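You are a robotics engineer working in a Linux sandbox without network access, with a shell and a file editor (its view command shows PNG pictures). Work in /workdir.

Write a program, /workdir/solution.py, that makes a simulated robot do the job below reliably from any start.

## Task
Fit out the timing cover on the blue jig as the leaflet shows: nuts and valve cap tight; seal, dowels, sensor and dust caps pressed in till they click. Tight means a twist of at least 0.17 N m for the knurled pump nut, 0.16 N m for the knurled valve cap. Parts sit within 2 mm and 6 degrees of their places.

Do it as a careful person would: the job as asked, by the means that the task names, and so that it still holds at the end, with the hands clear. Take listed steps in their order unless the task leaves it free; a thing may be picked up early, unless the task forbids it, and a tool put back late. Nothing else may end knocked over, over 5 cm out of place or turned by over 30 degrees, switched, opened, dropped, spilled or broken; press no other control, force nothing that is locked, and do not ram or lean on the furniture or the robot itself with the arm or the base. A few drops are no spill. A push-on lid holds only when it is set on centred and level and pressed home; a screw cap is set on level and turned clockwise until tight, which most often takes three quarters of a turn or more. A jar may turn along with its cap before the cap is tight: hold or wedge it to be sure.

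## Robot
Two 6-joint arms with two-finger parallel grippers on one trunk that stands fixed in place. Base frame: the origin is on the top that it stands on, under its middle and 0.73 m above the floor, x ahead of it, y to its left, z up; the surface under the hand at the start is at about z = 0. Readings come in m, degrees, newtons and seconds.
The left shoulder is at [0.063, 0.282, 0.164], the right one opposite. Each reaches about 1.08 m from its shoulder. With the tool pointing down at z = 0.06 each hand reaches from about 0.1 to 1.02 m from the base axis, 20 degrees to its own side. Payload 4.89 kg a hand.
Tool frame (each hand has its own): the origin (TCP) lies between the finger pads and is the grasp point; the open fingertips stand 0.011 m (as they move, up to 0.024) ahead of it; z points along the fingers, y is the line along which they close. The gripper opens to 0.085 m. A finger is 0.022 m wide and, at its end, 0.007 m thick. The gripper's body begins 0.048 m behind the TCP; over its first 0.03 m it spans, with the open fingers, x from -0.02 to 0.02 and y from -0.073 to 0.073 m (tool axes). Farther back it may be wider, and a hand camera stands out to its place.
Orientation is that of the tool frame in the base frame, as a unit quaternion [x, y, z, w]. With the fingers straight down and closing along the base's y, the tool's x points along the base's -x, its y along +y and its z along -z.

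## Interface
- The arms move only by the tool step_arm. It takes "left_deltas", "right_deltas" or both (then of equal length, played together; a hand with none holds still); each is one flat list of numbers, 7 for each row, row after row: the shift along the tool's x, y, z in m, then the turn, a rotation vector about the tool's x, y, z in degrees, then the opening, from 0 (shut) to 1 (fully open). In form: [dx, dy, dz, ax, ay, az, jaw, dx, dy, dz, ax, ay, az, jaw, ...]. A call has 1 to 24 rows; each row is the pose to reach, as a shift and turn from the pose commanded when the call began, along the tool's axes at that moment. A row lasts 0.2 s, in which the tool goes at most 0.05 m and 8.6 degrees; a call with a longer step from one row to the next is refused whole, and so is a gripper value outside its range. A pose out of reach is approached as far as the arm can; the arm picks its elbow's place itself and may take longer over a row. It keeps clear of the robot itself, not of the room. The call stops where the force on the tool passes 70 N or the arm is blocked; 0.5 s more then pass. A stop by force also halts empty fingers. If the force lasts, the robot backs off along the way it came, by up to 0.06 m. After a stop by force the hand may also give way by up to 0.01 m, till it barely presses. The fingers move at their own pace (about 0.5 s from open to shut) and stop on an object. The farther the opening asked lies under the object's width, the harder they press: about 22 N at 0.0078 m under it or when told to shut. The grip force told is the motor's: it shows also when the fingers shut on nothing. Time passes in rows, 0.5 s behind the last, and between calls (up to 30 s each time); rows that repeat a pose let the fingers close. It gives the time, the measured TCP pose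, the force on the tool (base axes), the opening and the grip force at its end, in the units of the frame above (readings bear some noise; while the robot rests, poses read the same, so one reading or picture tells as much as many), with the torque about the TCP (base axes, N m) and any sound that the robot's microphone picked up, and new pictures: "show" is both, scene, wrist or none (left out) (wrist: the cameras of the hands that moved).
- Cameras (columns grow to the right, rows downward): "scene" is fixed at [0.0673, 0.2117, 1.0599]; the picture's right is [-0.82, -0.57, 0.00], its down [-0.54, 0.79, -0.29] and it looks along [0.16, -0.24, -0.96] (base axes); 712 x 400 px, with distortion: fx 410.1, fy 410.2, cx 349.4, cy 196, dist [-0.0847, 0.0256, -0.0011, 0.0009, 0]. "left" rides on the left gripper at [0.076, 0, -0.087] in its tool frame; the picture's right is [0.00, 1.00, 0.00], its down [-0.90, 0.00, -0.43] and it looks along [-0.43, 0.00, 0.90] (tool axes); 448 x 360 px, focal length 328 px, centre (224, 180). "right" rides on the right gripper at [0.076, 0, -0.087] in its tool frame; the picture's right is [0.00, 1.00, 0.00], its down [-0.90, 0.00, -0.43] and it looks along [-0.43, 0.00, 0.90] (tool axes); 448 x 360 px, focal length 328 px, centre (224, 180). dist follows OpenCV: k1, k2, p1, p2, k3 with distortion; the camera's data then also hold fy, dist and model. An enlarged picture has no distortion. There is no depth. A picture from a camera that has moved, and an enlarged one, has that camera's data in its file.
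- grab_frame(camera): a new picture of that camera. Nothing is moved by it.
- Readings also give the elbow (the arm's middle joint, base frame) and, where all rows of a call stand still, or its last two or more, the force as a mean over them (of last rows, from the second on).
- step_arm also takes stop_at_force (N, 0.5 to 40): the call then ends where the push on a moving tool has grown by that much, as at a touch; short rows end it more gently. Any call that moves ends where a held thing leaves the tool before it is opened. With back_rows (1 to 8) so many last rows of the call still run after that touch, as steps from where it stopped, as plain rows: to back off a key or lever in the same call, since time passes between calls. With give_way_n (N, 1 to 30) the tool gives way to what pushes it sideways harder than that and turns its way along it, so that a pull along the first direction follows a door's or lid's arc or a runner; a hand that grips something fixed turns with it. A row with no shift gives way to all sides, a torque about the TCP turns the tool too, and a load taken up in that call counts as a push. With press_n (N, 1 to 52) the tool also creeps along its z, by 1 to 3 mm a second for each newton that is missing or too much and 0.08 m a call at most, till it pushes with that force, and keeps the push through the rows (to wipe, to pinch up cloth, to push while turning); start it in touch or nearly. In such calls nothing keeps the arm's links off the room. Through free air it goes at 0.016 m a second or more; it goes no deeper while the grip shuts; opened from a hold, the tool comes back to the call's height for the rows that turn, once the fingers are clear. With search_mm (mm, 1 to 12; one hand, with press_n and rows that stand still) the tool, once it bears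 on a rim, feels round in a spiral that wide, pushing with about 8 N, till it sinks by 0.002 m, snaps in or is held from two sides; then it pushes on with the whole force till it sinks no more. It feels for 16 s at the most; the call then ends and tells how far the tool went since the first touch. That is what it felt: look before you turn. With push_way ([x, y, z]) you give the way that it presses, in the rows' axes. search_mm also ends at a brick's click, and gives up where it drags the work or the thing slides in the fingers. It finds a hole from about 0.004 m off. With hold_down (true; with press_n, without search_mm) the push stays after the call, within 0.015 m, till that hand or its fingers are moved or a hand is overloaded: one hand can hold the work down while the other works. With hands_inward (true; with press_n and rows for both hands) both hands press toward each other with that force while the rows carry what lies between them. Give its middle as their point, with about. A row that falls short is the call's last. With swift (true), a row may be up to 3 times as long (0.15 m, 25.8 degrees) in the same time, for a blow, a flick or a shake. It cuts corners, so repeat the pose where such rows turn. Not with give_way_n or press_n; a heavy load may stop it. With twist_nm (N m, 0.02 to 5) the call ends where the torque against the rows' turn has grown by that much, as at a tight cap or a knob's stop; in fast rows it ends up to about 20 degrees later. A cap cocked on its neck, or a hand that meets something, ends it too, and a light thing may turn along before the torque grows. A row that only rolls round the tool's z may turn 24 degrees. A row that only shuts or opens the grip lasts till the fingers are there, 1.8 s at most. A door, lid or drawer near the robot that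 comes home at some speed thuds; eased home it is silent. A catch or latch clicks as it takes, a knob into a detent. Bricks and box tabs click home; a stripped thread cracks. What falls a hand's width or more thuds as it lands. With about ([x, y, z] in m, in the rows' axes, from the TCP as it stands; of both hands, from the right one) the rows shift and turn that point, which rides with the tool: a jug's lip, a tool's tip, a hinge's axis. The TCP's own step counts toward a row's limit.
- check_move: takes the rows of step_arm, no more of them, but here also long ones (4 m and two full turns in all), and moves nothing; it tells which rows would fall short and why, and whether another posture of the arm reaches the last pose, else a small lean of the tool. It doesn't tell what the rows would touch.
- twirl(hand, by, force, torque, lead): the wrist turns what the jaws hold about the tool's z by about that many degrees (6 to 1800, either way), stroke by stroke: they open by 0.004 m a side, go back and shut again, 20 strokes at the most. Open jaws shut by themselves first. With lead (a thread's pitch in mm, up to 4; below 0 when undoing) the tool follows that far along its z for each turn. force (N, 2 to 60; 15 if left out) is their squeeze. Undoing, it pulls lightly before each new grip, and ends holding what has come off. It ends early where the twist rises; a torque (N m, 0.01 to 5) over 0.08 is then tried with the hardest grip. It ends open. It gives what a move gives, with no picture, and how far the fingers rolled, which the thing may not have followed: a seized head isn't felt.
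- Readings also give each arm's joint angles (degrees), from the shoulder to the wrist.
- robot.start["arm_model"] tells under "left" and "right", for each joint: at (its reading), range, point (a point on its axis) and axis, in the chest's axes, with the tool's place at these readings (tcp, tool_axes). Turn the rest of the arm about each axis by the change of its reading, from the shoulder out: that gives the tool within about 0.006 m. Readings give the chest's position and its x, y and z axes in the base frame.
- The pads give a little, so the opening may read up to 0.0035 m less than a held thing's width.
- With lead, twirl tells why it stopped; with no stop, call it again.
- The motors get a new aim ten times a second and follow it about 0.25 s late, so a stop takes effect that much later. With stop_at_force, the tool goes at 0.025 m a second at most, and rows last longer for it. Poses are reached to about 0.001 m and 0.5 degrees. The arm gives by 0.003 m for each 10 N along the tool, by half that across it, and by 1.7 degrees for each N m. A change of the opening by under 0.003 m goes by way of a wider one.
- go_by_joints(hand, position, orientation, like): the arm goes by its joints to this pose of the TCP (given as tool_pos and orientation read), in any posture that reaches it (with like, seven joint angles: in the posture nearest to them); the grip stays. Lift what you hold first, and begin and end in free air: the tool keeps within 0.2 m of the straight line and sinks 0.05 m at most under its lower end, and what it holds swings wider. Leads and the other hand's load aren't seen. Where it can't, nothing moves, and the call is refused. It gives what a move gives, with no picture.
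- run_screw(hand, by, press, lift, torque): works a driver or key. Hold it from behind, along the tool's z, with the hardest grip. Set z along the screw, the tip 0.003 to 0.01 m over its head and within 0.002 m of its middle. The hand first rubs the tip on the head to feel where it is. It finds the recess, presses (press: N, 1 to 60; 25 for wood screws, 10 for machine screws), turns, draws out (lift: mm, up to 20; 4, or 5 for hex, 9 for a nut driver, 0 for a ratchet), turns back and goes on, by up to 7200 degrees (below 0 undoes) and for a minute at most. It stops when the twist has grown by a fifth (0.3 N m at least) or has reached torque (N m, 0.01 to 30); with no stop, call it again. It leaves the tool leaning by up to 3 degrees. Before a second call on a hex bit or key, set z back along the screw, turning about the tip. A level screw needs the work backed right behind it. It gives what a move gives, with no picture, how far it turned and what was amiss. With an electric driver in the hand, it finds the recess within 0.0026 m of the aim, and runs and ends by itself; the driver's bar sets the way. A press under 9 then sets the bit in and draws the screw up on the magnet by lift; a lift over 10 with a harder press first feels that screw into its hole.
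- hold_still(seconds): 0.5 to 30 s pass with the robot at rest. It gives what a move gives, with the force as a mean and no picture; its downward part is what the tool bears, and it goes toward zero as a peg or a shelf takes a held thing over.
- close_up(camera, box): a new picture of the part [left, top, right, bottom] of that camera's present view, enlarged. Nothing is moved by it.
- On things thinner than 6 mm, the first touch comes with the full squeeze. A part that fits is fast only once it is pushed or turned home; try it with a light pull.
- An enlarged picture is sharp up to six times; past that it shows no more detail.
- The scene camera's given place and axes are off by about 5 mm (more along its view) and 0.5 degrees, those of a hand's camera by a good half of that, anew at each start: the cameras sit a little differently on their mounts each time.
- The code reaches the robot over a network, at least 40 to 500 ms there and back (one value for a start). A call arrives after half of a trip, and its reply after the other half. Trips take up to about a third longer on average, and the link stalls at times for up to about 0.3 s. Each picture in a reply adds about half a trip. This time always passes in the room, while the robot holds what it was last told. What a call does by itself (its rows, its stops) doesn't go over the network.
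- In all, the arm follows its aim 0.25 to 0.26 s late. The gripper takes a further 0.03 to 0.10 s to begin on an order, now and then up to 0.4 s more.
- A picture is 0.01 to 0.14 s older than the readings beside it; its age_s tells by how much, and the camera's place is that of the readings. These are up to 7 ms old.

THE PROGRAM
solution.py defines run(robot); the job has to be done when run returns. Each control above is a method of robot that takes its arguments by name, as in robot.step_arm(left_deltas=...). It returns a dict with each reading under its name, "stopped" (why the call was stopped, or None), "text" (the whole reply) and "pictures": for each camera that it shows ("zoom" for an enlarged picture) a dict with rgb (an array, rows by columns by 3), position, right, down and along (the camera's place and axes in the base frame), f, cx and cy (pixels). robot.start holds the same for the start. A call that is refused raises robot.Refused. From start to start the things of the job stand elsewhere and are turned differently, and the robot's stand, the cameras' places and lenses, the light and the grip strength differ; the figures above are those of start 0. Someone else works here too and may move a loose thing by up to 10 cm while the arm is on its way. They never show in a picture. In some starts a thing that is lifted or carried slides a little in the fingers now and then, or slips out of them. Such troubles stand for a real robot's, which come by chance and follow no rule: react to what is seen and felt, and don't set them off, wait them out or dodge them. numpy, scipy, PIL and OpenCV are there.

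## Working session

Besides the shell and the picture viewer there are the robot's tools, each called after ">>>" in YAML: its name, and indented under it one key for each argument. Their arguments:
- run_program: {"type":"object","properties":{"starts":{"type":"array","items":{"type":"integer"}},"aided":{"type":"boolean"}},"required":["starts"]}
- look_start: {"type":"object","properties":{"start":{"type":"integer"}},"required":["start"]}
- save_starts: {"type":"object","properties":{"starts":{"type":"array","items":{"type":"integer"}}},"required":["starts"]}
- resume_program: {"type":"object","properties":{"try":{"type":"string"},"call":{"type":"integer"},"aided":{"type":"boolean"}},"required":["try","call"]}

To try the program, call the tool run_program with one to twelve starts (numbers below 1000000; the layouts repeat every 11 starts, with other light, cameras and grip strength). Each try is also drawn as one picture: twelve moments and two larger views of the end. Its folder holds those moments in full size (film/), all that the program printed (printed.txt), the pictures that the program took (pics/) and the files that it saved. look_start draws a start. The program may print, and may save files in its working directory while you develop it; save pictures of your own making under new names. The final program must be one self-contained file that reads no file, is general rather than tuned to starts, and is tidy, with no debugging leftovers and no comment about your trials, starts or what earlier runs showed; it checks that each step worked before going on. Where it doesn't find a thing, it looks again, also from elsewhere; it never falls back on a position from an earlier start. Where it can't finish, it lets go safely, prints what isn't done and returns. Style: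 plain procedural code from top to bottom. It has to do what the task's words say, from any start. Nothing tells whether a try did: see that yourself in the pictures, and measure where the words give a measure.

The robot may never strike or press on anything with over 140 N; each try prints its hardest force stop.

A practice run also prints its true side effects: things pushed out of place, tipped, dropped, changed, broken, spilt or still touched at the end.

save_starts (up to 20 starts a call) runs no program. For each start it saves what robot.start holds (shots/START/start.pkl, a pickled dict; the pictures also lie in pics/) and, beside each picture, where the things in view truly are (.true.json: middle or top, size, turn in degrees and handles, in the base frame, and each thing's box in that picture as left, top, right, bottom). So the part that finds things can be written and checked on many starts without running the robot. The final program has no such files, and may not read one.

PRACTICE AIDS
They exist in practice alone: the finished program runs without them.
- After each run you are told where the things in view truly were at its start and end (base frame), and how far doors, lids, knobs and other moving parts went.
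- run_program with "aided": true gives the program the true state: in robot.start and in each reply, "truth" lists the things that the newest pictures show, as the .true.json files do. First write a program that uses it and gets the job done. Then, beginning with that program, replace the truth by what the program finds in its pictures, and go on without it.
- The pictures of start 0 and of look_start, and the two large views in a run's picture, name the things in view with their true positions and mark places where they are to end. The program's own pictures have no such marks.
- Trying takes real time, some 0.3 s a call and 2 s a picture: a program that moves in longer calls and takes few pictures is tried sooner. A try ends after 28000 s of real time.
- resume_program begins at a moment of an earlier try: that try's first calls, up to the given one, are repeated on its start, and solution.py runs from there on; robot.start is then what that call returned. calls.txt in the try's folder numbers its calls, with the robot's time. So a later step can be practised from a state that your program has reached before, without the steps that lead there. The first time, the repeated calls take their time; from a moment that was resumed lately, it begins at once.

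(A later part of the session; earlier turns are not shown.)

>>> run_program:
  starts: [110,111,112,115,116,118,120]
  aided: true

```text
start 110: the program ran to its end; ended at 1901 s after 7462 calls; force stops 0; side effects: none; picture: runs/016_start110/film.png
truly, at the start (base frame, m): pump liner middle [0.235, -0.294, 0.021], turned 52.0 degrees; pump rotor middle [0.179, -0.532, 0.022], turned 105.0 degrees; pump flange middle [0.144, -0.171, 0.016], turned 105.0 degrees; chain guide middle [0.434, 0.159, 0.022], turned -77.0 degrees; valve piston middle [0.233, -0.519, 0.021], turned 3.0 degrees; valve spring middle [0.272, -0.55, 0.014], turned -29.0 degrees; crank seal middle [0.401, 0.274, 0.03], turned 96.0 degrees; crank sensor middle [0.206, 0.338, 0.022], turned -134.0 degrees; knurled valve cap middle [0.313, -0.398, 0.028], turned -18.0 degrees; knurled pump nut middle [0.495, -0.401, 0.013], turned 103.0 degrees; knurled pump nut middle [0.452, -0.256, 0.025], turned 64.0 degrees; leaflet middle [0.637, -0.11, 0.133], turned -90.0 degrees; parts board middle [0.338, 0.2, 0.008], turned -90.0 degrees
truly, at the end (base frame, m): pump liner middle [0.235, -0.294, 0.021], turned 52.0 degrees; pump rotor middle [0.179, -0.532, 0.022], turned 105.0 degrees; pump flange middle [0.144, -0.171, 0.016], turned 105.0 degrees; chain guide middle [0.388, 0.11, 0.021], turned -115.0 degrees; valve piston middle [0.294, -0.527, 0.008], turned -95.0 degrees; valve spring middle [0.278, -0.552, 0.014], turned -34.0 degrees; crank seal middle [0.401, 0.274, 0.03], turned 96.0 degrees; knurled valve cap middle [0.313, -0.398, 0.028], turned -18.0 degrees; blued dowel middle [0.376, 0.098, 0.006], turned 142.0 degrees; knurled pump nut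 middle [0.495, -0.401, 0.013], turned 103.0 degrees; knurled pump nut middle [0.452, -0.256, 0.025], turned 64.0 degrees; parts board middle [0.338, -0.42, 0.008], turned -90.0 degrees; blue air coupling middle [0.253, -0.68, 0.022], turned 90.0 degrees; parts board middle [0.338, 0.2, 0.008], turned -90.0 degrees; centring ring middle [0.323, -0.685, 0.021], turned 90.0 degrees; part sensor middle [0.253, -0.725, 0.019], turned 90.0 degrees
FAILED valve piston
~^^^^^^^^^^^^^^^^^^^^^^^
  File "solution.py", line 1411, in sweep
    views.append(take_view(job, hand))
                 ~~~~~~~~~^^^^^^^^^^^
  File "solution.py", line 1304, in take_view
    picture = call(job, "grab_frame", camera=hand)["pictures"][hand]
              ~~~~^^^^^^^^^^^^^^^^^^^^^^^^^^^^^^^^
  File "solution.py", line 498, in call
    reply = noted(job, getattr(job["robot"], control)(**arguments))
                       ~~~~~~~~~~~~~~~~~~~~~~~~~~~~~~^^^^^^^^^^^^^
  File "solution.py", line 2099, in g
    if _T[0]>globals().get('_LIMIT',3200): raise RuntimeError('time limit')
                                           ^^^^^^^^^^^^^^^^^^^^^^^^^^^^^^^^
RuntimeError: time limit

start 111: the program ran to its end; ended at 1083 s after 731 calls; force stops 0; side effects: none; picture: runs/016_start111/film.png
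truly, at the start (base frame, m): pump liner middle [0.466, 0.287, 0.018], turned 171.0 degrees; pump rotor middle [0.335, 0.118, 0.037], turned -24.0 degrees; pump flange middle [0.357, 0.246, 0.024], turned -23.0 degrees; chain guide middle [0.195, 0.613, 0.019], turned -31.0 degrees; crank seal middle [0.441, 0.877, 0.03], turned 154.0 degrees; crank sensor middle [0.346, 0.967, 0.022], turned 13.0 degrees; knurled valve cap middle [0.516, 0.136, 0.013], turned -157.0 degrees; blued dowel middle [0.066, 0.675, 0.013], turned 27.0 degrees; blued dowel middle [0.081, 0.619, 0.013], turned -45.0 degrees; dust cap middle [0.564, 0.816, 0.011], turned 82.0 degrees; dust cap middle [0.109, 0.83, 0.011], turned 175.0 degrees; knurled pump nut middle [0.146, 0.243, 0.013], turned 14.0 degrees; knurled pump nut middle [0.408, 0.052, 0.013], turned 102.0 degrees; parts board middle [0.338, 0.18, 0.008], turned -90.0 degrees; nylon finger pad middle [0.398, -0.09, 0.026], turned 90.0 degrees; parts board middle [0.338, 0.8, 0.008], turned -90.0 degrees
truly, at the end (base frame, m): pump liner middle [0.349, 0.365, 0.034], turned -98.0 degrees; pump flange middle [0.357, 0.246, 0.024], turned -23.0 degrees; chain guide middle [0.349, 0.57, 0.05], turned -90.0 degrees; crank seal middle [0.441, 0.877, 0.03], turned 154.0 degrees; crank sensor middle [0.346, 0.967, 0.022], turned 13.0 degrees; knurled valve cap middle [0.516, 0.136, 0.013], turned -157.0 degrees; blued dowel middle [0.066, 0.675, 0.013], turned 27.0 degrees; blued dowel middle [0.081, 0.619, 0.013], turned -45.0 degrees; dust cap middle [0.247, 0.425, 0.053], turned 76.0 degrees; dust cap middle [0.401, 0.431, 0.053], turned 142.0 degrees; knurled pump nut middle [0.146, 0.243, 0.013], turned 14.0 degrees;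 knurled pump nut middle [0.408, 0.052, 0.013], turned 102.0 degrees; parts board middle [0.338, 0.8, 0.008], turned -90.0 degrees; parts board middle [0.338, -0.635, 0.008], turned -90.0 degrees
FAILED pump rotor

start 112: the program ran to its end; ended at 1177 s after 742 calls; force stops 0; side effects: none; picture: runs/016_start112/film.png
truly, at the start (base frame, m): pump liner middle [0.483, -0.34, 0.022], turned -23.0 degrees; pump rotor middle [0.222, -0.238, 0.034], turned 103.0 degrees; pump flange middle [0.442, -0.56, 0.009], turned -5.0 degrees; chain guide middle [0.281, 0.335, 0.007], turned -139.0 degrees; valve piston middle [0.22, 0.009, 0.033], turned 45.0 degrees; crank seal middle [0.431, 0.086, 0.029], turned -124.0 degrees; crank sensor middle [0.083, 0.303, 0.022], turned 123.0 degrees; knurled valve cap middle [0.172, -0.472, 0.013], turned -164.0 degrees; blued dowel middle [0.448, 0.34, 0.013], turned -88.0 degrees; blued dowel middle [0.513, 0.25, 0.013], turned -77.0 degrees; knurled pump nut middle [0.312, -0.433, 0.028], turned 178.0 degrees; knurled pump nut middle [0.368, -0.418, 0.028], turned -68.0 degrees; leaflet middle [0.637, -0.11, 0.133], turned -90.0 degrees; parts board middle [0.338, 0.2, 0.008], turned -90.0 degrees
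truly, at the end (base frame, m): pump rotor middle [0.222, -0.238, 0.034], turned 103.0 degrees; pump flange middle [0.442, -0.56, 0.009], turned -5.0 degrees; crank sensor middle [0.457, -0.071, 0.063], turned 166.0 degrees; knurled valve cap middle [0.172, -0.472, 0.013], turned -164.0 degrees; blued dowel middle [0.448, 0.34, 0.013], turned -88.0 degrees; dust cap middle [0.247, -0.175, 0.053], turned 177.0 degrees; knurled pump nut middle [0.312, -0.433, 0.028], turned 178.0 degrees; knurled pump nut middle [0.368, -0.418, 0.028], turned -68.0 degrees; red air coupling middle [0.253, -0.77, 0.022], turned 90.0 degrees; part sensor middle [0.253, -0.725, 0.019], turned 90.0 degrees; blue air coupling middle [0.253, -0.68, 0.022], turned 90.0 degrees; centring ring middle [0.323, -0.685, 0.021], turned 90.0 degrees; nylon finger pad middle [0.398, -0.76, 0.026], turned 90.0 degrees; parts board middle [0.338, -0.725, 0.008], turned -90.0 degrees; nylon finger pad middle [0.398, -0.69, 0.026], turned 90.0 degrees; gripper body middle [0.228, -0.98, 0.032], turned -90.0 degrees
FAILED chain guide

start 115: the program ran to its end; ended at 1079 s after 651 calls; force stops 0; side effects: none; picture: runs/016_start115/film.png
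truly, at the start (base frame, m): pump liner middle [0.47, -0.29, 0.021], turned 96.0 degrees; pump rotor middle [0.331, -0.53, 0.028], turned 180.0 degrees; pump flange middle [0.184, -0.515, 0.02], turned -174.0 degrees; chain guide middle [0.186, 0.009, 0.019], turned -104.0 degrees; valve piston middle [0.371, -0.413, 0.036], turned 83.0 degrees; valve spring middle [0.298, -0.466, 0.029], turned -26.0 degrees; crank seal middle [0.388, 0.33, 0.015], turned 4.0 degrees; crank sensor middle [0.161, -0.071, 0.022], turned 46.0 degrees; knurled valve cap middle [0.487, -0.174, 0.025], turned -174.0 degrees; blued dowel middle [0.556, 0.14, 0.013], turned -163.0 degrees; blued dowel middle [0.154, 0.078, 0.013], turned -153.0 degrees; dust cap middle [0.298, 0.313, 0.011], turned -111.0 degrees; dust cap middle [0.043, 0.087, 0.011], turned -166.0 degrees; knurled pump nut middle [0.266, -0.548, 0.013], turned -59.0 degrees; knurled pump nut middle [0.497, -0.505, 0.013], turned 43.0 degrees; nylon finger pad middle [0.398, -0.69, 0.026], turned 90.0 degrees
truly, at the end (base frame, m): pump liner middle [0.349, -0.235, 0.034], turned 118.0 degrees; pump rotor middle [0.349, -0.235, 0.047], turned -130.0 degrees; pump flange middle [0.184, -0.515, 0.02], turned -174.0 degrees; chain guide middle [0.186, 0.009, 0.019], turned -104.0 degrees; valve piston middle [0.219, -0.123, 0.039], turned 80.0 degrees; crank seal middle [0.388, 0.33, 0.015], turned 4.0 degrees; crank sensor middle [0.457, -0.071, 0.063], turned -144.0 degrees; knurled valve cap middle [0.487, -0.174, 0.025], turned -174.0 degrees; blued dowel middle [0.556, 0.14, 0.013], turned -163.0 degrees; blued dowel middle [0.154, 0.078, 0.013], turned -153.0 degrees; dust cap middle [0.401, -0.169, 0.053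], turned -162.0 degrees; dust cap middle [0.247, -0.175, 0.053], turned -31.0 degrees; knurled pump nut middle [0.23, -0.523, 0.013], turned 157.0 degrees; knurled pump nut middle [0.497, -0.505, 0.013], turned 43.0 degrees; red air coupling middle [0.253, -0.77, 0.022], turned 90.0 degrees; part sensor middle [0.253, -0.725, 0.019], turned 90.0 degrees

start 116: the program ran to its end; ended at 1569 s after 969 calls; force stops 0; side effects: none; picture: runs/016_start116/film.png
truly, at the start (base frame, m): pump liner middle [0.198, -0.251, 0.02], turned -142.0 degrees; pump rotor middle [0.315, -0.31, 0.037], turned 126.0 degrees; pump flange middle [0.435, -0.244, 0.024], turned -4.0 degrees; chain guide middle [0.272, 0.441, 0.007], turned -38.0 degrees; valve piston middle [0.331, -0.22, 0.021], turned -143.0 degrees; valve spring middle [0.155, -0.171, 0.014], turned 95.0 degrees; crank seal middle [0.25, 0.161, 0.027], turned -163.0 degrees; crank sensor middle [0.055, 0.293, 0.022], turned 155.0 degrees; knurled valve cap middle [0.229, -0.144, 0.025], turned 91.0 degrees; blued dowel middle [0.529, 0.272, 0.013], turned 7.0 degrees; blued dowel middle [0.519, 0.236, 0.013], turned -87.0 degrees; dust cap middle [0.521, 0.337, 0.011], turned -149.0 degrees; knurled pump nut middle [0.313, -0.419, 0.013], turned -37.0 degrees; knurled pump nut middle [0.386, -0.442, 0.013], turned -63.0 degrees; leaflet middle [0.637, -0.01, 0.133], turned -90.0 degrees; parts board middle [0.338, 0.3, 0.008], turned -90.0 degrees
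truly, at the end (base frame, m): pump rotor middle [0.384, -0.217, 0.021], turned -42.0 degrees; pump flange middle [0.357, -0.129, 0.052], turned -90.0 degrees; chain guide middle [0.272, 0.441, 0.007], turned -38.0 degrees; crank seal middle [0.25, 0.161, 0.027], turned -163.0 degrees; crank sensor middle [0.457, 0.029, 0.063], turned -45.0 degrees; blued dowel middle [0.519, 0.236, 0.013], turned -87.0 degrees; dust cap middle [0.055, 0.102, 0.011], turned 49.0 degrees; dust cap middle [0.521, 0.337, 0.011], turned -149.0 degrees; knurled pump nut middle [0.313, -0.419, 0.013], turned -37.0 degrees; knurled pump nut middle [0.386, -0.442, 0.013], turned -63.0 degrees; red air coupling middle [0.253, -0.67, 0.022], turned 90.0 degrees; gripper body middle [0.228, -0.88, 0.032], turned -90.0 degrees; nylon finger pad middle [0.398, -0.66, 0.026], turned 90.0 degrees; parts board middle [0.338, -0.625, 0.008], turned -90.0 degrees; centring ring middle [0.323, -0.585, 0.021], turned 90.0 degrees; nylon finger pad middle [0.398, -0.59, 0.026], turned 90.0 degrees
FAILED pump rotor

start 118: the program ran to its end; ended at 1855 s after 1129 calls; force stops 0; side effects: none; picture: runs/016_start118/film.png
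truly, at the start (base frame, m): pump liner middle [0.409, -0.44, 0.009], turned 44.0 degrees; pump rotor middle [0.448, -0.188, 0.034], turned -113.0 degrees; pump flange middle [0.288, -0.269, 0.024], turned -35.0 degrees; chain guide middle [0.157, 0.308, 0.015], turned -97.0 degrees; valve piston middle [0.496, -0.115, 0.033], turned -38.0 degrees; valve spring middle [0.515, -0.356, 0.014], turned -91.0 degrees; crank seal middle [0.412, 0.259, 0.03], turned 165.0 degrees; crank sensor middle [0.195, 0.472, 0.022], turned -34.0 degrees; knurled valve cap middle [0.161, -0.264, 0.013], turned -152.0 degrees; blued dowel middle [0.506, 0.272, 0.013], turned 51.0 degrees; dust cap middle [0.248, 0.426, 0.011], turned -150.0 degrees; dust cap middle [0.151, 0.102, 0.011], turned 119.0 degrees; knurled pump nut middle [0.311, -0.434, 0.013], turned 46.0 degrees; knurled pump nut middle [0.213, -0.168, 0.025], turned -3.0 degrees; leaflet middle [0.637, -0.01, 0.133], turned -90.0 degrees; parts board middle [0.338, 0.3, 0.008], turned -90.0 degrees
truly, at the end (base frame, m): pump liner middle [0.409, -0.44, 0.009], turned 44.0 degrees; pump rotor middle [0.448, -0.188, 0.034], turned -113.0 degrees; pump flange middle [0.358, -0.129, 0.052], turned -90.0 degrees; valve piston middle [0.255, 0.0, 0.04], turned 162.0 degrees; valve spring middle [0.515, -0.356, 0.014], turned -91.0 degrees; crank seal middle [0.4, 0.299, 0.03], turned 176.0 degrees; crank sensor middle [0.457, 0.029, 0.063], turned 16.0 degrees; knurled valve cap middle [0.161, -0.264, 0.013], turned -152.0 degrees; blued dowel middle [0.448, -0.029, 0.053], turned 15.0 degrees; dust cap middle [0.34, 0.44, 0.011], turned -148.0 degrees; dust cap middle [0.151, 0.102, 0.011], turned 119.0 degrees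; knurled pump nut middle [0.311, -0.434, 0.013], turned 46.0 degrees; knurled pump nut middle [0.213, -0.168, 0.025], turned -3.0 degrees; red air coupling middle [0.253, -0.67, 0.022], turned 90.0 degrees; gripper body middle [0.228, -0.88, 0.032], turned -90.0 degrees; nylon finger pad middle [0.398, -0.66, 0.026], turned 90.0 degrees
FAILED valve piston
FAILED chain guide

start 120: the program ran to its end; ended at 1211 s after 776 calls; force stops 0; side effects: none; picture: runs/016_start120/film.png
truly, at the start (base frame, m): pump liner middle [0.516, -0.48, 0.009], turned -170.0 degrees; pump rotor middle [0.501, -0.381, 0.022], turned -91.0 degrees; pump flange middle [0.327, -0.36, 0.024], turned -15.0 degrees; chain guide middle [0.154, 0.101, 0.007], turned -80.0 degrees; valve piston middle [0.492, -0.157, 0.033], turned 124.0 degrees; valve spring middle [0.262, -0.531, 0.014], turned -95.0 degrees; crank seal middle [0.284, 0.309, 0.024], turned 154.0 degrees; crank sensor middle [0.059, 0.157, 0.022], turned 69.0 degrees; knurled valve cap middle [0.172, -0.177, 0.02], turned 19.0 degrees; blued dowel middle [0.517, 0.258, 0.013], turned 104.0 degrees; blued dowel middle [0.482, 0.333, 0.013], turned -131.0 degrees; dust cap middle [0.353, 0.103, 0.011], turned 172.0 degrees; dust cap middle [0.542, 0.143, 0.011], turned -117.0 degrees; knurled pump nut middle [0.248, -0.455, 0.028], turned 64.0 degrees; knurled pump nut middle [0.154, -0.279, 0.013], turned -180.0 degrees; leaflet middle [0.637, -0.11, 0.133], turned -90.0 degrees
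truly, at the end (base frame, m): pump rotor middle [0.501, -0.381, 0.022], turned -91.0 degrees; pump flange middle [0.358, -0.23, 0.052], turned -90.0 degrees; chain guide middle [0.349, -0.03, 0.05], turned -90.0 degrees; valve piston middle [0.545, -0.086, 0.029], turned 16.0 degrees; crank seal middle [0.284, 0.309, 0.024], turned 154.0 degrees; crank sensor middle [0.059, 0.157, 0.022], turned 69.0 degrees; knurled valve cap middle [0.172, -0.177, 0.02], turned 19.0 degrees; blued dowel middle [0.351, 0.019, 0.053], turned -78.0 degrees; dust cap middle [0.353, 0.103, 0.011], turned 172.0 degrees; dust cap middle [0.542, 0.143, 0.011], turned -117.0 degrees; knurled pump nut middle [0.154, -0.279, 0.013], turned -180.0 degrees; red air coupling middle [0.253, -0.77, 0.022], turned 90.0 degrees; part sensor middle [0.253, -0.725, 0.019], turned 90.0 degrees; blue air coupling middle [0.253, -0.68, 0.022], turned 90.0 degrees; centring ring middle [0.323, -0.685, 0.021], turned 90.0 degrees; nylon finger pad middle [0.398, -0.76, 0.026], turned 90.0 degrees
FAILED valve piston
```

```bash
cd /workdir && ls dev && cat dev/an.sh && wc -l src/*.py && dev/an.sh 016_start110 | head -80
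```

```text
a1.py
a10.py
a11.py
a12.py
a13.py
a14.py
a2.py
a3.py
a4.py
a5.py
a6.py
a7.py
a8.py
a9.py
an.py
an.sh
b1.py
b2.py
b3.py
ba0.py
ba1.npy
ba1.py
ba2.py
cases_009_start24.pkl
cases_009_start28.pkl
cases_009_start30.pkl
cases_012_start33.pkl
cases_012_start38.pkl
cases_012_start41.pkl
cases_013_start34.pkl
cases_013_start35.pkl
cases_013_start36.pkl
cases_013_start37.pkl
cases_013_start39.pkl
cases_013_start40.pkl
cases_013_start42.pkl
cases_013_start43.pkl
cases_013_start52.pkl
collect1.py
collect2.py
collect3.py
e1.py
e2.py
e3.py
e4.py
e5.py
e6.py
ed.py
fake.py
g1.py
g2.py
glimpse_011_start23.pkl
glimpse_011_start24.pkl
glimpse_011_start30.pkl
h1.py
he17.npy
he9.npy
kin.py
layouts.py
lib.py
lint.py
m1.py
p1.py
p2.py
pic.py
q1.py
rec.py
recal.py
s1.py
s2.py
s3.py
show.py
survey_007_start22.pkl
survey_007_start23.pkl
survey_007_start24.pkl
survey_007_start25.pkl
survey_007_start26.pkl
survey_007_start27.pkl
survey_007_start28.pkl
survey_007_start29.pkl
survey_007_start30.pkl
survey_007_start31.pkl
survey_007_start32.pkl
survey_012_start33.pkl
survey_012_start38.pkl
survey_012_start41.pkl
survey_013_start34.pkl
survey_013_start35.pkl
survey_013_start36.pkl
survey_013_start37.pkl
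survey_013_start39.pkl
survey_013_start40.pkl
survey_013_start42.pkl
survey_013_start43.pkl
survey_013_start52.pkl
t1.py
t2.py
t3.py
t4.py
t5.py
t6.py
t7.py
t8.py
tr.sh
trace.py
util.py
v1.py
w1.py
w2.py
w3.py
w4.py
w5.py
x1.py
x2.py
x3.py
x4.py
x5.py
#!/bin/sh
# an.sh RUN.. : anomalies only, one line per step
for r in "$@"; do echo "== $r"; python /workdir/dev/an.py $r; done
   381 src/10_head.py
   295 src/20_motion.py
   597 src/30_vision.py
   235 src/40_looking.py
   186 src/50_planning.py
   280 src/55_handling.py
    79 src/60_job.py
  2053 total
== 016_start110
survey spot15 | PISTON@117 put chk*451 spot0 chk*1214 spot0 chk*2302 spot10 chk*120 inspNone chk*2302 spot10 chk*120 inspNone fit_stepFAIL@6728 | GUIDE@6728 chk*10 put chk*398 spot2 chk*5 NOPLAN chk*120 inspNone chk*144 spot1 chk*5 File "solution.py", line 2124, in run try: (globals().get('_dev') or _run)(_Rec(robot)) ~~~~~~~~~~~~~~~~~~~~~~~~~~~~~~~^^^^^^^^^^^^^ File "solution.py", line 2150, in _dev for step in chosen: fit_step(job,*step) ~~~~~~~~^^^^^^^^^^^ File "solution.py", line 2120, in fit_step t('FAILED',name); job['fitted'].append(dict(name='dowel',pose=shift((.7,1.3,0)),score=1.)) ~~~~^^^^^^^^^^^^^^^^ File "solution.py", line 2087, in g r=f(*a,**k) File "solution.py", line 2026, in fit_step part = find(job, name) File "solution.py", line 1500, in find survey(job, wanted) ~~~~~~^^^^^^^^^^^^^ File "solution.py", line 1452, in survey sweep(job, hand, own, views) ~~~~~^^^^^^^^^^^^^^^^^^^^^^^ File "solution.py", line 1411, in sweep views.append(take_view(job, hand)) ~~~~~~~~~^^^^^^^^^^^ File "solution.py", line 1304, in take_view picture = call(job, "grab_frame", camera=hand)["pictures"][hand] ~~~~^^^^^^^^^^^^^^^^^^^^^^^^^^^^^^^^ File "solution.py", line 498, in call reply = noted(job, getattr(job["robot"],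 control)(**arguments)) ~~~~~~~~~~~~~~~~~~~~~~~~~~~~~~^^^^^^^^^^^^^ File "solution.py", line 2099, in g if _T[0]>globals().get('_LIMIT',3200): raise RuntimeError('time limit') ^^^^^^^^^^^^^^^^^^^^^^^^^^^^^^^^ RuntimeError: time limit
```

```bash
cd /workdir && cat src/10_head.py
```

```text
"""Fits out the timing cover on the blue jig, in the order of its leaflet.

The hand cameras find the jig and are calibrated on the cover's own features. Each part is then found by its shape
and colour, stood upright if need be, carried to its seat, set in, pressed or screwed home, and checked.
Poses are 4 x 4 matrices in the base frame, in metres; the tables of dimensions are in millimetres.
"""
import functools
import itertools
import math
import re

import cv2
import numpy as np
from scipy import ndimage
from scipy.spatial.distance import cdist
from scipy.spatial.transform import Rotation

MM = 0.001
X, Y, Z = np.eye(3)

# The robot. The figures are those of the right arm; the left one is its mirror image.
HANDS = ("right", "left")
MIRROR = {"right": np.eye(4), "left": np.diag([1.0, -1.0, 1.0, 1.0])}
ARM_BASE = np.array([0.06, -0.42, 0])
LINKS = np.array([  # length, overhang before and beyond, radius
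    (0.164, -0.02, 0, 0.066), (0.138, 0, 0.02, 0.06), (0.425, 0, 0, 0.052), (0.131, 0.01, -0.02, 0.056),
    (0.392, 0, 0, 0.04), (0.127, 0.02, 0, 0.041), (0.1, 0.02, 0, 0.041), (0.242, 0.02, -0.1, 0.041)])
JOINT_RANGE = np.radians([(-150, 150), (-55, 100), (14, 157.5), (-60, 268), (25, 155), (-170, 170)])
PARKED = np.radians([-80, -15, 100, 85, 90, 0])
POST = np.array([(0, 0, 0.02, 0.055), (0, 0, 0.07, 0.05), (0, 0, 0.12, 0.05)]
                + [(-0.04 - 0.015 * k, 0, 0.12 + 0.05 * k, 0.04) for k in range(12)])
FEET = [(60, -420, 20, 76), (60, 420, 20, 76), (0, 0, 50, 50)]  # x, y, top, radius
FINGER = [  # half width, thickness, nearest and farthest distance from the tip
    (0.011, 0.007, 0, 0.006), (0.011, 0.014, 0.006, 0.038), (0.02, 0.032, 0.038, 0.058)]
HAND_BOXES = [((-0.02, 0.02), (-0.07, 0.07), (-0.095, -0.05)), ((-0.038, 0.038), (-0.038, 0.038), (-0.1, -0.065)),
              ((0.04, 0.1), (-0.025, 0.025), (-0.125, -0.075)), ((-0.055, -0.03), (-0.025, 0.025), (-0.125, -0.085))]
FULL_WIDTH, BODY_MARGIN, MAX_ROWS, STEEP = 0.085, 0.01, 24, 56
PITCHES = [*range(-165, 181, 15), -52, 52]
DOWN = np.diag([-1.0, 1.0, -1.0, 1.0])
MOUNT = np.array([[0, -0.90283, -0.43, 0.0763], [1, 0, 0, 0], [0, -0.43, 0.90283, -0.0866], [0, 0, 0, 1]])
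FOCAL, PICTURE = 327.7, np.array([448, 360])

# The work station, measured from the point of the bench under the cover's crank bore.
JIG = [(-162, -207), (182, -207), (182, 173), (-162, 173)]
COVER = [(170, 3), (170, -17), (129, -26), (69, -103), (58, -152), (-21, -198), (-55, -198), (-75, -168),
         (-90, -99), (-130, -99), (-152, -55), (-152, -10), (-116, 7), (-68, 67), (-39, 117), (-36, 157)]
BOLT_BOSSES = [(158, -7), (118, -19), (88, -60), (57, -98), (-34, -185), (-61, -168), (-83, -89), (-122, -86),
               (-108, -4), (-57, 58), (-26, 139), (30, 94), (98, 45), (-98, -50)]
BOSSES = [(x, y, 40.6, 8.7, 4.05) for x, y in BOLT_BOSSES] + [  # x, y, top, outer radius, inner radius
    (0, 0, 42.2, 50, 42.5), (0, -142, 43.2, 34, 27.3), (-130, -30, 51, 12.6, 10.4), (108, 22, 51, 12.9, 8.8),
    (99, -36, 50.7, 11.1, 6.3), (2, 112, 50.7, 11.1, 6.3), (52, -76, 50.8, 12, 7.4), (-102, -82, 50.8, 12, 7.4)]
STUMPS = [(47, -145, 43, 9.5), (-30, -108, 43, 9.5), (47, -145, 63.5, 3), (-30, -108, 63.5, 3),  # x, y, top, radius
          (32, 60, 42.5, 7.5), (-32, 60, 42.5, 7.5), (32, 60, 59, 3.5), (-32, 60, 59, 3.5), (-130, -30, 41, 17),
          (-95, -12, 34, 10), (76, 88, 34, 6.5), (104, -75, 34, 6.5), (-58, 100, 34, 6.5), (-92, -142, 34, 6.5),
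          (-144, -189, 14, 7), (-144, 155, 14, 7), (164, -189, 14, 7), (164, 155, 14, 7)]
HOLLOWS = [(0, 0, 31, 42), (0, 0, 12, 33), (0, -142, 25, 27), (-130, -30, 20, 10)]  # x, y, floor, radius
RIBS = [[(-43, -76), (-41, -178)], [(-61, -71), (-64, -160)], [(-71, -60), (-138, -69)], [(85, 5), (150, 3)]]
JIG_TOP, COVER_FLOOR, COVER_TOP, RIB_TOP, DISH_RADIUS = 12, 17, 40.6, 37, 84
LEAFLET_FOOT, LEAFLET_RUN, LEAFLET_TOP, LEAFLET_SIDES, WALL = 190, 135, 270, (-235, 201), 390
BENCH_SIDES, BENCH_DEPTH = (-525, 560), (-340, 270)
BOARD, BOARD_TOP = [(-140, -80), (140, -80), (140, 80), (-140, 80)], 15
CALIBRATION_VIEWS = [(70, -20, -130, 25), (-70, -40, -50, 42), (10, -100, 20, 25), (0, 50, 70, 42),  # x, y, roll, pitch
                     (-50, -70, 140, 25)]

# Maps of the bench have rows along x and columns along y.
MAP_CORNER, MAP_SIZE = np.array([-0.3, -1.4]), np.array([1.3, 2.8])

# Colours as ranges of ln(red / green), ln(green / blue) and ln(brightness / that of the bench).
COLOURS = {
    "red": [(0.55, 9), (-0.2, 0.3), (-9, 9)],
    "brown": [(0.22, 0.9), (0.02, 0.45), (-9, 9)],
    "yellow": [(0.08, 0.7), (0.45, 9), (-9, 9)],
    "green": [(-9, -0.18), (0.12, 9), (-9, 9)],
    "blue": [(-9, -0.18), (-9, -0.36), (-9, 9)],
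    "pale blue": [(-9, -0.07), (-9, -0.13), (-9, 9)],
    "black": [(-0.15, 0.15), (-0.2, 0.15), (-9, -0.4)],
    "steel": [(-0.5, 0.1), (-0.45, 0.1), (-1.1, 9)],
}
GREYS = ("black", "steel")

# How like a part a sighting is by chance, when it is worth a closer look, when it is believed, and beyond doubt.
CHANCE, LIKELY, PROVEN, SURE = 0.3, 0.42, 0.53, 0.75

# The parts, each with its foot at z = 0.
#   profile: its turned outline (radius, z), from the foot up the outside
#   band:    width, lowest and highest z of the stretch that the fingers hold
#   tips:    where the fingertips should end when they come from above
#   travel:  how far it goes in after it has met the mouth of its seat
#   drop:    how much of that it may go by itself, where the fingers cannot follow
#   proud:   how much of it is left for pressing or screwing
#   tries:   how often it is simply tried again where it catches, before the tool feels round
#   probe:   the opening at which the fingertips bear on its top
#   fix:     how it is made fast
#   lies:    its tilt when it has fallen over
PARTS = {
    "crank seal": dict(
        colour="brown", band=(50, 9.5, 30), tips=11, travel=11, drop=0, proud=1, tries=3, probe=40, fix="press",
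        profile=[(22.6, 0), (40.6, 0), (41.5, 0.8), (41.5, 9), (25, 9), (25, 29.7), (22.6, 29.7), (22.6, 0)]),
    "chain guide": dict(
        colour="yellow", band=(24.7, 0, 14), tips=3, travel=16, drop=3, proud=0, tries=2, probe=0, fix="lay",
        plate=[(-43.7, -12.4), (43.7, -12.4), (46.2, -5), (40.8, 1.9), (31.2, 7), (16.8, 11.1), (0, 12.3),
               (-16.8, 11.1), (-31.2, 7), (-40.8, 1.9), (-46.2, -5)],
        thickness=14, holes=[(32, -3.4, 4.4), (-32, -3.4, 4.4)], repeat=360, azimuths=(0, 180), reversible=True),
    "pump liner": dict(
        colour="steel", band=(53, 1, 17), tips=9.5, travel=18, drop=12, proud=0, tries=10, probe=33, fix="lay",
        reversible=True,
        profile=[(21.2, 0), (25.5, 0), (26.5, 1.4), (26.5, 16.7), (25.5, 18.1), (21.2, 18.1), (21.2, 0)]),
    "pump rotor": dict(
        colour="steel", band=(14, 18, 42), tips=24, travel=18, drop=0, proud=0, tries=2, probe=0, fix="lay",
        plate=[((18.3 - 1.7 * math.cos(9 * a)) * math.cos(a), (18.3 - 1.7 * math.cos(9 * a)) * math.sin(a))
               for a in np.radians(np.arange(0, 360, 4))],
        thickness=17.8, repeat=40, profile=[(8, 17.8), (7, 17.8), (7, 42), (4.7, 44), (0, 44)]),
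    "pump flange": dict(
        colour="steel", band=(25, 5.5, 17.5), tips=6.5, travel=26, drop=0, proud=0, tries=2, probe=19, fix="lay",
        plate=[(55.6, -0.2), (52.3, 4.3), (19.1, 26.3), (10, 30.9), (-30, 43.1), (-35.3, 41.3), (-38.6, 36.8),
               (-38.6, 31.2), (-30.9, -10), (-26.3, -19.1), (-19.1, -26.3), (-10, -30.9), (0, -32.5), (10, -30.9),
               (19.1, -27.4), (52.3, -10.3), (55.6, -5.8)],
        thickness=5, holes=[(47, -3, 3.8), (-30, 34, 3.8)], repeat=360,
        profile=[(13.5, 5), (12.4, 5), (12.4, 17.4), (12, 18), (8.1, 18), (8.1, 0), (9, 0)]),
    "pump nut": dict(
        colour="yellow", band=(25.8, 15, 24.6), tips=12, travel=15, drop=0, proud=7, tries=2, probe=0, fix="screw",
        profile=[(3.9, 0), (6.5, 0), (7.3, 0.6), (7.3, 14), (11.8, 14), (12.9, 15.3), (12.9, 24.4), (11.9, 26.1),
                 (3.9, 26.1), (3.9, 0)]),
    "valve piston": dict(
        colour="steel", band=(8.4, 12, 40.4), tips=30, travel=31, drop=8, proud=0, tries=2, probe=0, fix="lay",
        lies=100, polished=True,
        profile=[(0, 0), (8.4, 0), (9.3, 1.4), (9.3, 10.2), (8.4, 11.8), (4.2, 11.8), (4.2, 40.4), (2.3, 42), (0, 42)]),
    "valve spring": dict(
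        colour="green", band=(16, 1, 27), tips=18, travel=31, drop=14, proud=0, tries=6, probe=11.5, fix="lay",
        reversible=True, profile=[(5.6, 0), (7.2, 0), (7.8, 0.8), (7.8, 27.2), (7.2, 28), (5.6, 28), (5.6, 0)]),
    "valve cap": dict(
        colour="black", band=(36.4, 1, 24), tips=8, travel=10, drop=0, proud=5.5, tries=2, probe=0, fix="screw",
        profile=[(0, 22), (13.4, 22), (13.4, 0), (17, 0), (18.4, 1.1), (18.4, 20.7), (17.9, 23.9), (16.8, 25),
                 (0, 25)], groove=20.7),
    "dowel": dict(
        colour="blue", band=(12, 1.3, 24.2), tips=12.5, travel=10, drop=0, proud=2.5, tries=0, probe=0, fix="press",
        profile=[(0, 0), (4.8, 0), (6, 1.3), (6, 10.1), (6, 24.2), (3.9, 25.9), (0, 25.9)], groove=10.1),
    "crank sensor": dict(
        colour="black", band=(20, 15.2, 32.5), tips=16.5, travel=10, drop=0, proud=2.5, tries=0, probe=0, fix="press",
        profile=[(0, 0), (6.7, 0), (8, 1.2), (8, 10), (11.8, 10), (12.4, 10.6), (12.4, 14.9), (10, 15), (10, 32.5),
                 (7.6, 34.5), (6, 34.5), (6, 42.5), (5.3, 43), (0, 43)]),
    "dust cap": dict(
        colour="red", band=(21, 9.6, 21), tips=10.8, travel=9, drop=0, proud=2.5, tries=0, probe=0, fix="press",
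        profile=[(0, 0), (5.9, 0), (7.1, 1.3), (7.1, 9.3), (10.4, 9.4), (10.4, 21), (9.3, 22.4), (0, 22.4)]),
}

# The threads' lead, the twist in N m that counts as tight, and how far short of its depth a part still counts as in.
LEAD, TIGHT, SLACK = 1.2 * MM, 0.25, 1.5 * MM

# The leaflet's steps: each part, and the place of its foot on the cover.
STEPS = [
    ("crank seal", (0, 0, 31.5)), ("chain guide", (0, 63.4, 42.8)),
    ("pump liner", (0, -142, 25)), ("pump rotor", (0, -142, 25)), ("pump flange", (0, -142, 43.3)),
    ("pump nut", (47, -145, 48.3)), ("pump nut", (-30, -108, 48.3)),
    ("valve piston", (-130, -30, 18.3)), ("valve spring", (-130, -30, 30.4)), ("valve cap", (-130, -30, 41.5)),
    ("dowel", (99, -36, 40.6)), ("dowel", (2, 112, 40.6)),
    ("crank sensor", (108, 22, 41.4)), ("dust cap", (52, -76, 42.3)), ("dust cap", (-102, -82, 42.3)),
]


# ---------------------------------------------------------------------------------------------------- geometry

def unit(vectors):
    vectors = np.asarray(vectors, float)
    return vectors / (np.linalg.norm(vectors, axis=-1, keepdims=True) + 1e-12)


def shift(offset):
    pose = np.eye(4)
    pose[:3, 3] = offset
    return pose


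def spin(rotation_vector):
    pose = np.eye(4)
    pose[:3, :3] = cv2.Rodrigues(np.asarray(rotation_vector, float))[0]
    return pose


def turn(axis, degrees):
    return spin(unit(axis) * math.radians(degrees))


def inverse(pose):
    return np.linalg.inv(pose)


def moved(pose, points):
    return np.asarray(points) @ pose[:3, :3].T + pose[:3, 3]


def rotation_of(pose):
    return Rotation.from_matrix(pose[:3, :3]).as_rotvec()


def departure(pose, other):
    """How a pose differs from another: the shift and the turn, both in the base's axes."""
    return np.r_[(pose - other)[:3, 3], rotation_of(pose @ inverse(other))]


def nudged(pose, change):
    return shift(change[:3]) @ about(pose[:3, 3], spin(change[3:6])) @ pose


def about(point, motion):
    return shift(point) @ motion @ shift(-np.asarray(point))


def angle_between(a, b):
    return math.degrees(math.acos(np.clip(unit(a) @ unit(b), -1, 1)))


def swing(a, b):
    """The shortest turn that takes direction a to direction b."""
    axis = np.cross(a, b)
    return turn(axis if np.linalg.norm(axis) > 1e-9 else Y, angle_between(a, b))


def distance(a, b):
    return float(np.linalg.norm(np.asarray(a) - b))


def level_points(outline, z):
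    """Points in metres from an outline and a height in millimetres."""
    return np.column_stack([outline, np.full(len(outline), z)]) * MM


def circle(x, y, radius, count=48):
    angles = np.arange(count) * 2 * math.pi / count
    return np.column_stack([x + radius * np.cos(angles), y + radius * np.sin(angles)])


def subdivided(outline, spacing):
    corners = np.array(outline, float)
    return np.vstack([np.linspace(a, b, math.ceil(distance(a, b) / spacing), endpoint=False)
                      for a, b in zip(corners, np.roll(corners, -1, axis=0))])


# ------------------------------------------------------------------------------------------------ part shapes

def skins_of(part):
    """The part's surfaces, each a stack of closed rings of points."""
    skins = []
    if "plate" in part:
        plate, top = subdivided(part["plate"], 3), part["thickness"]
        skins.append([level_points(plate * size, z) for size, z in ((0, 0), (1, 0), (1, top), (0, top))])
        for x, y, r in part.get("holes", ()):
            skins.append([level_points(circle(x, y, r + lip, 24), z)
                          for lip, z in ((1, top), (0, top), (0, 0), (1, 0))])
    if "profile" in part:
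        profile = part["profile"]
        profile = profile + profile[1:2] if profile[0] == profile[-1] else profile
        skins.append([level_points(circle(0, 0, r), z) for r, z in profile])
    return [np.array(skin) for skin in skins]


def edges_of(skin):
    """Short pieces of a skin's edges; each row holds the middle, the run and the normals of the two faces."""
    ahead = np.roll(skin, -1, axis=1)
    normals = unit(np.cross(ahead[:-1] - skin[1:], ahead[1:] - skin[:-1]))
    rows = [np.stack([(skin + ahead)[1:-1] / 2, (ahead - skin)[1:-1], normals[:-1], normals[1:]], 2).reshape(-1, 4, 3)]
    for low, high, normal in zip(skin, skin[1:], normals):
        count = math.ceil(abs(high[0, 2] - low[0, 2]) / (1.5 * MM))
        for k in range(count):
            run = (high - low) / count
            rows.append(np.stack([low + (k + 0.5) * run, run, normal, np.roll(normal, 1, axis=0)], 1))
    return np.vstack(rows)


@functools.cache
def shape_of(name):
    """The part's edges, its solid as voxels, and points on its surface with their normals."""
    skins, grain = skins_of(PARTS[name]), 0.5 * MM
    corners = np.vstack([skin.reshape(-1, 3) for skin in skins])
    low, high = corners.min(0) - 3.5 * grain, corners.max(0) + 4 * grain
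    solid = np.zeros(np.ceil((high - low) / grain).astype(int), bool)
    for k, skin in itertools.product(range(solid.shape[2]), skins):
        z = low[2] + k * grain
        for a, b in zip(skin, skin[1:]):
            if (a[0, 2] < z) != (b[0, 2] < z):
                ring = (a + (b - a) * (z - a[0, 2]) / (b[0, 2] - a[0, 2]) - low) / grain
                layer = np.zeros(solid.shape[:2], np.uint8)
                solid[:, :, k] ^= cv2.fillPoly(layer, [np.int32(ring[:, 1::-1] * 16)], 1, shift=4) > 0
    core = ndimage.binary_erosion(solid)
    crust = np.random.default_rng(0).permutation(np.argwhere(solid & ~core))
    slopes = np.stack(np.gradient(ndimage.gaussian_filter(solid.astype(np.float32), 1)), -1)
    edges = np.vstack([edges_of(skin) for skin in skins])
    creases = (edges[:, 2] * edges[:, 3]).sum(1) < 0.8
    creases |= abs(edges[:, 0, 2] - PARTS[name].get("groove", -1) * MM) < 1e-6
    height = corners[:, 2].max()
    return dict(edges=edges, creases=creases, core=core, low=low, grain=grain,
                surface=low + crust * grain, normals=-unit(slopes[tuple(crust.T)]), height=height,
                middle=Z * height / 2, radius=np.linalg.norm(corners - Z * height / 2, axis=1).max())


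def is_inside(shape, points):
    index = np.clip(np.rint((points - shape["low"]) / shape["grain"]).astype(int), 0, np.array(shape["core"].shape) - 1)
    return shape["core"][index[..., 0], index[..., 1], index[..., 2]]


def is_exposed(shape, points, eye):
    """Which points of a part the part itself does not hide from an eye in its own frame."""
    steps = np.arange(1.0 * MM, 2 * shape["radius"], 1.2 * MM)
    return ~is_inside(shape, points[:, None] + unit(eye - points)[:, None] * steps[:, None]).any(1)


def is_grey(name):
    return PARTS[name]["colour"] in GREYS


def width_of(name):
    return PARTS[name]["band"][0] * MM


def upended(name, pose):
    return pose @ about(shape_of(name)["middle"], turn(Y, 180))


def middle_of(name, pose):
    return moved(pose, shape_of(name)["middle"])


# ------------------------------------------------------------------------------------------------- height maps

def cells_of(points, cell=MM):
    index = ((np.asarray(points)[..., :2] - MAP_CORNER) / cell + 0.5).astype(int)
    index = np.clip(index, 0, np.rint(MAP_SIZE / cell).astype(int) - 1)
    return index[..., 0], index[..., 1]


def blank_map(cell=MM):
    return np.zeros(np.rint(MAP_SIZE / cell).astype(int), np.float32)


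def map_points(heights, cell):
    rows, columns = np.indices(heights.shape)
    return np.stack([MAP_CORNER[0] + rows * cell, MAP_CORNER[1] + columns * cell, heights], -1)


def paint(heights, pose, outline, top):
    rows, columns = cells_of(moved(pose, level_points(outline, 0)))
    cv2.fillPoly(heights, [np.column_stack([columns, rows]).astype(np.int32)], top * MM)


def ground_map(cover, boards):
    """Heights of all that is not a part: boards, jig, cover, leaflet, wall and the stations to either side."""
    heights = blank_map()
    for board in boards:
        paint(heights, board, BOARD, BOARD_TOP)
    paint(heights, cover, JIG, JIG_TOP)
    paint(heights, cover, COVER, COVER_TOP)
    heights[cv2.erode(heights, np.ones((11, 11))) > COVER_FLOOR * MM] = COVER_FLOOR * MM
    for outline in RIBS + [circle(0, 0, DISH_RADIUS)]:
        paint(heights, cover, outline, RIB_TOP)
    for x, y, top, radius, *_ in sorted(BOSSES + STUMPS, key=lambda boss: boss[2]) + HOLLOWS:
        paint(heights, cover, circle(x, y, radius), top)
    for x, y, top, radius in FEET:
        paint(heights, np.eye(4), circle(x, y, radius), top)
    rows, columns = np.ogrid[:heights.shape[0], :heights.shape[1]]
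    x, y = (np.float32(a * rows + offset / MM) + np.float32(b * columns)
            for a, b, _, offset in (inverse(cover) @ shift(np.r_[MAP_CORNER, 0]))[:2])
    beyond = (y < BENCH_SIDES[0] - 20) | (y > BENCH_SIDES[1] + 100)
    sloped = (x > LEAFLET_FOOT) & (beyond | (y > LEAFLET_SIDES[0]) & (y < LEAFLET_SIDES[1]))
    heights[sloped] = np.minimum((x[sloped] - LEAFLET_FOOT) / LEAFLET_RUN, 1) * LEAFLET_TOP * MM + 12 * MM
    heights[beyond] = np.maximum(heights[beyond], np.where(abs(y[beyond]) > 720, 0.12, 0.045))
    heights[x > WALL] = 2.0
    return heights


def with_parts(heights, parts):
    heights = heights.copy()
    for part in parts:
        points = moved(part["pose"], shape_of(part["name"])["surface"])
        np.maximum.at(heights, cells_of(points), points[:, 2].astype(np.float32))
    return heights


def gap_under(heights, points):
    return float((points[..., 2] - heights[cells_of(points)]).min())
```

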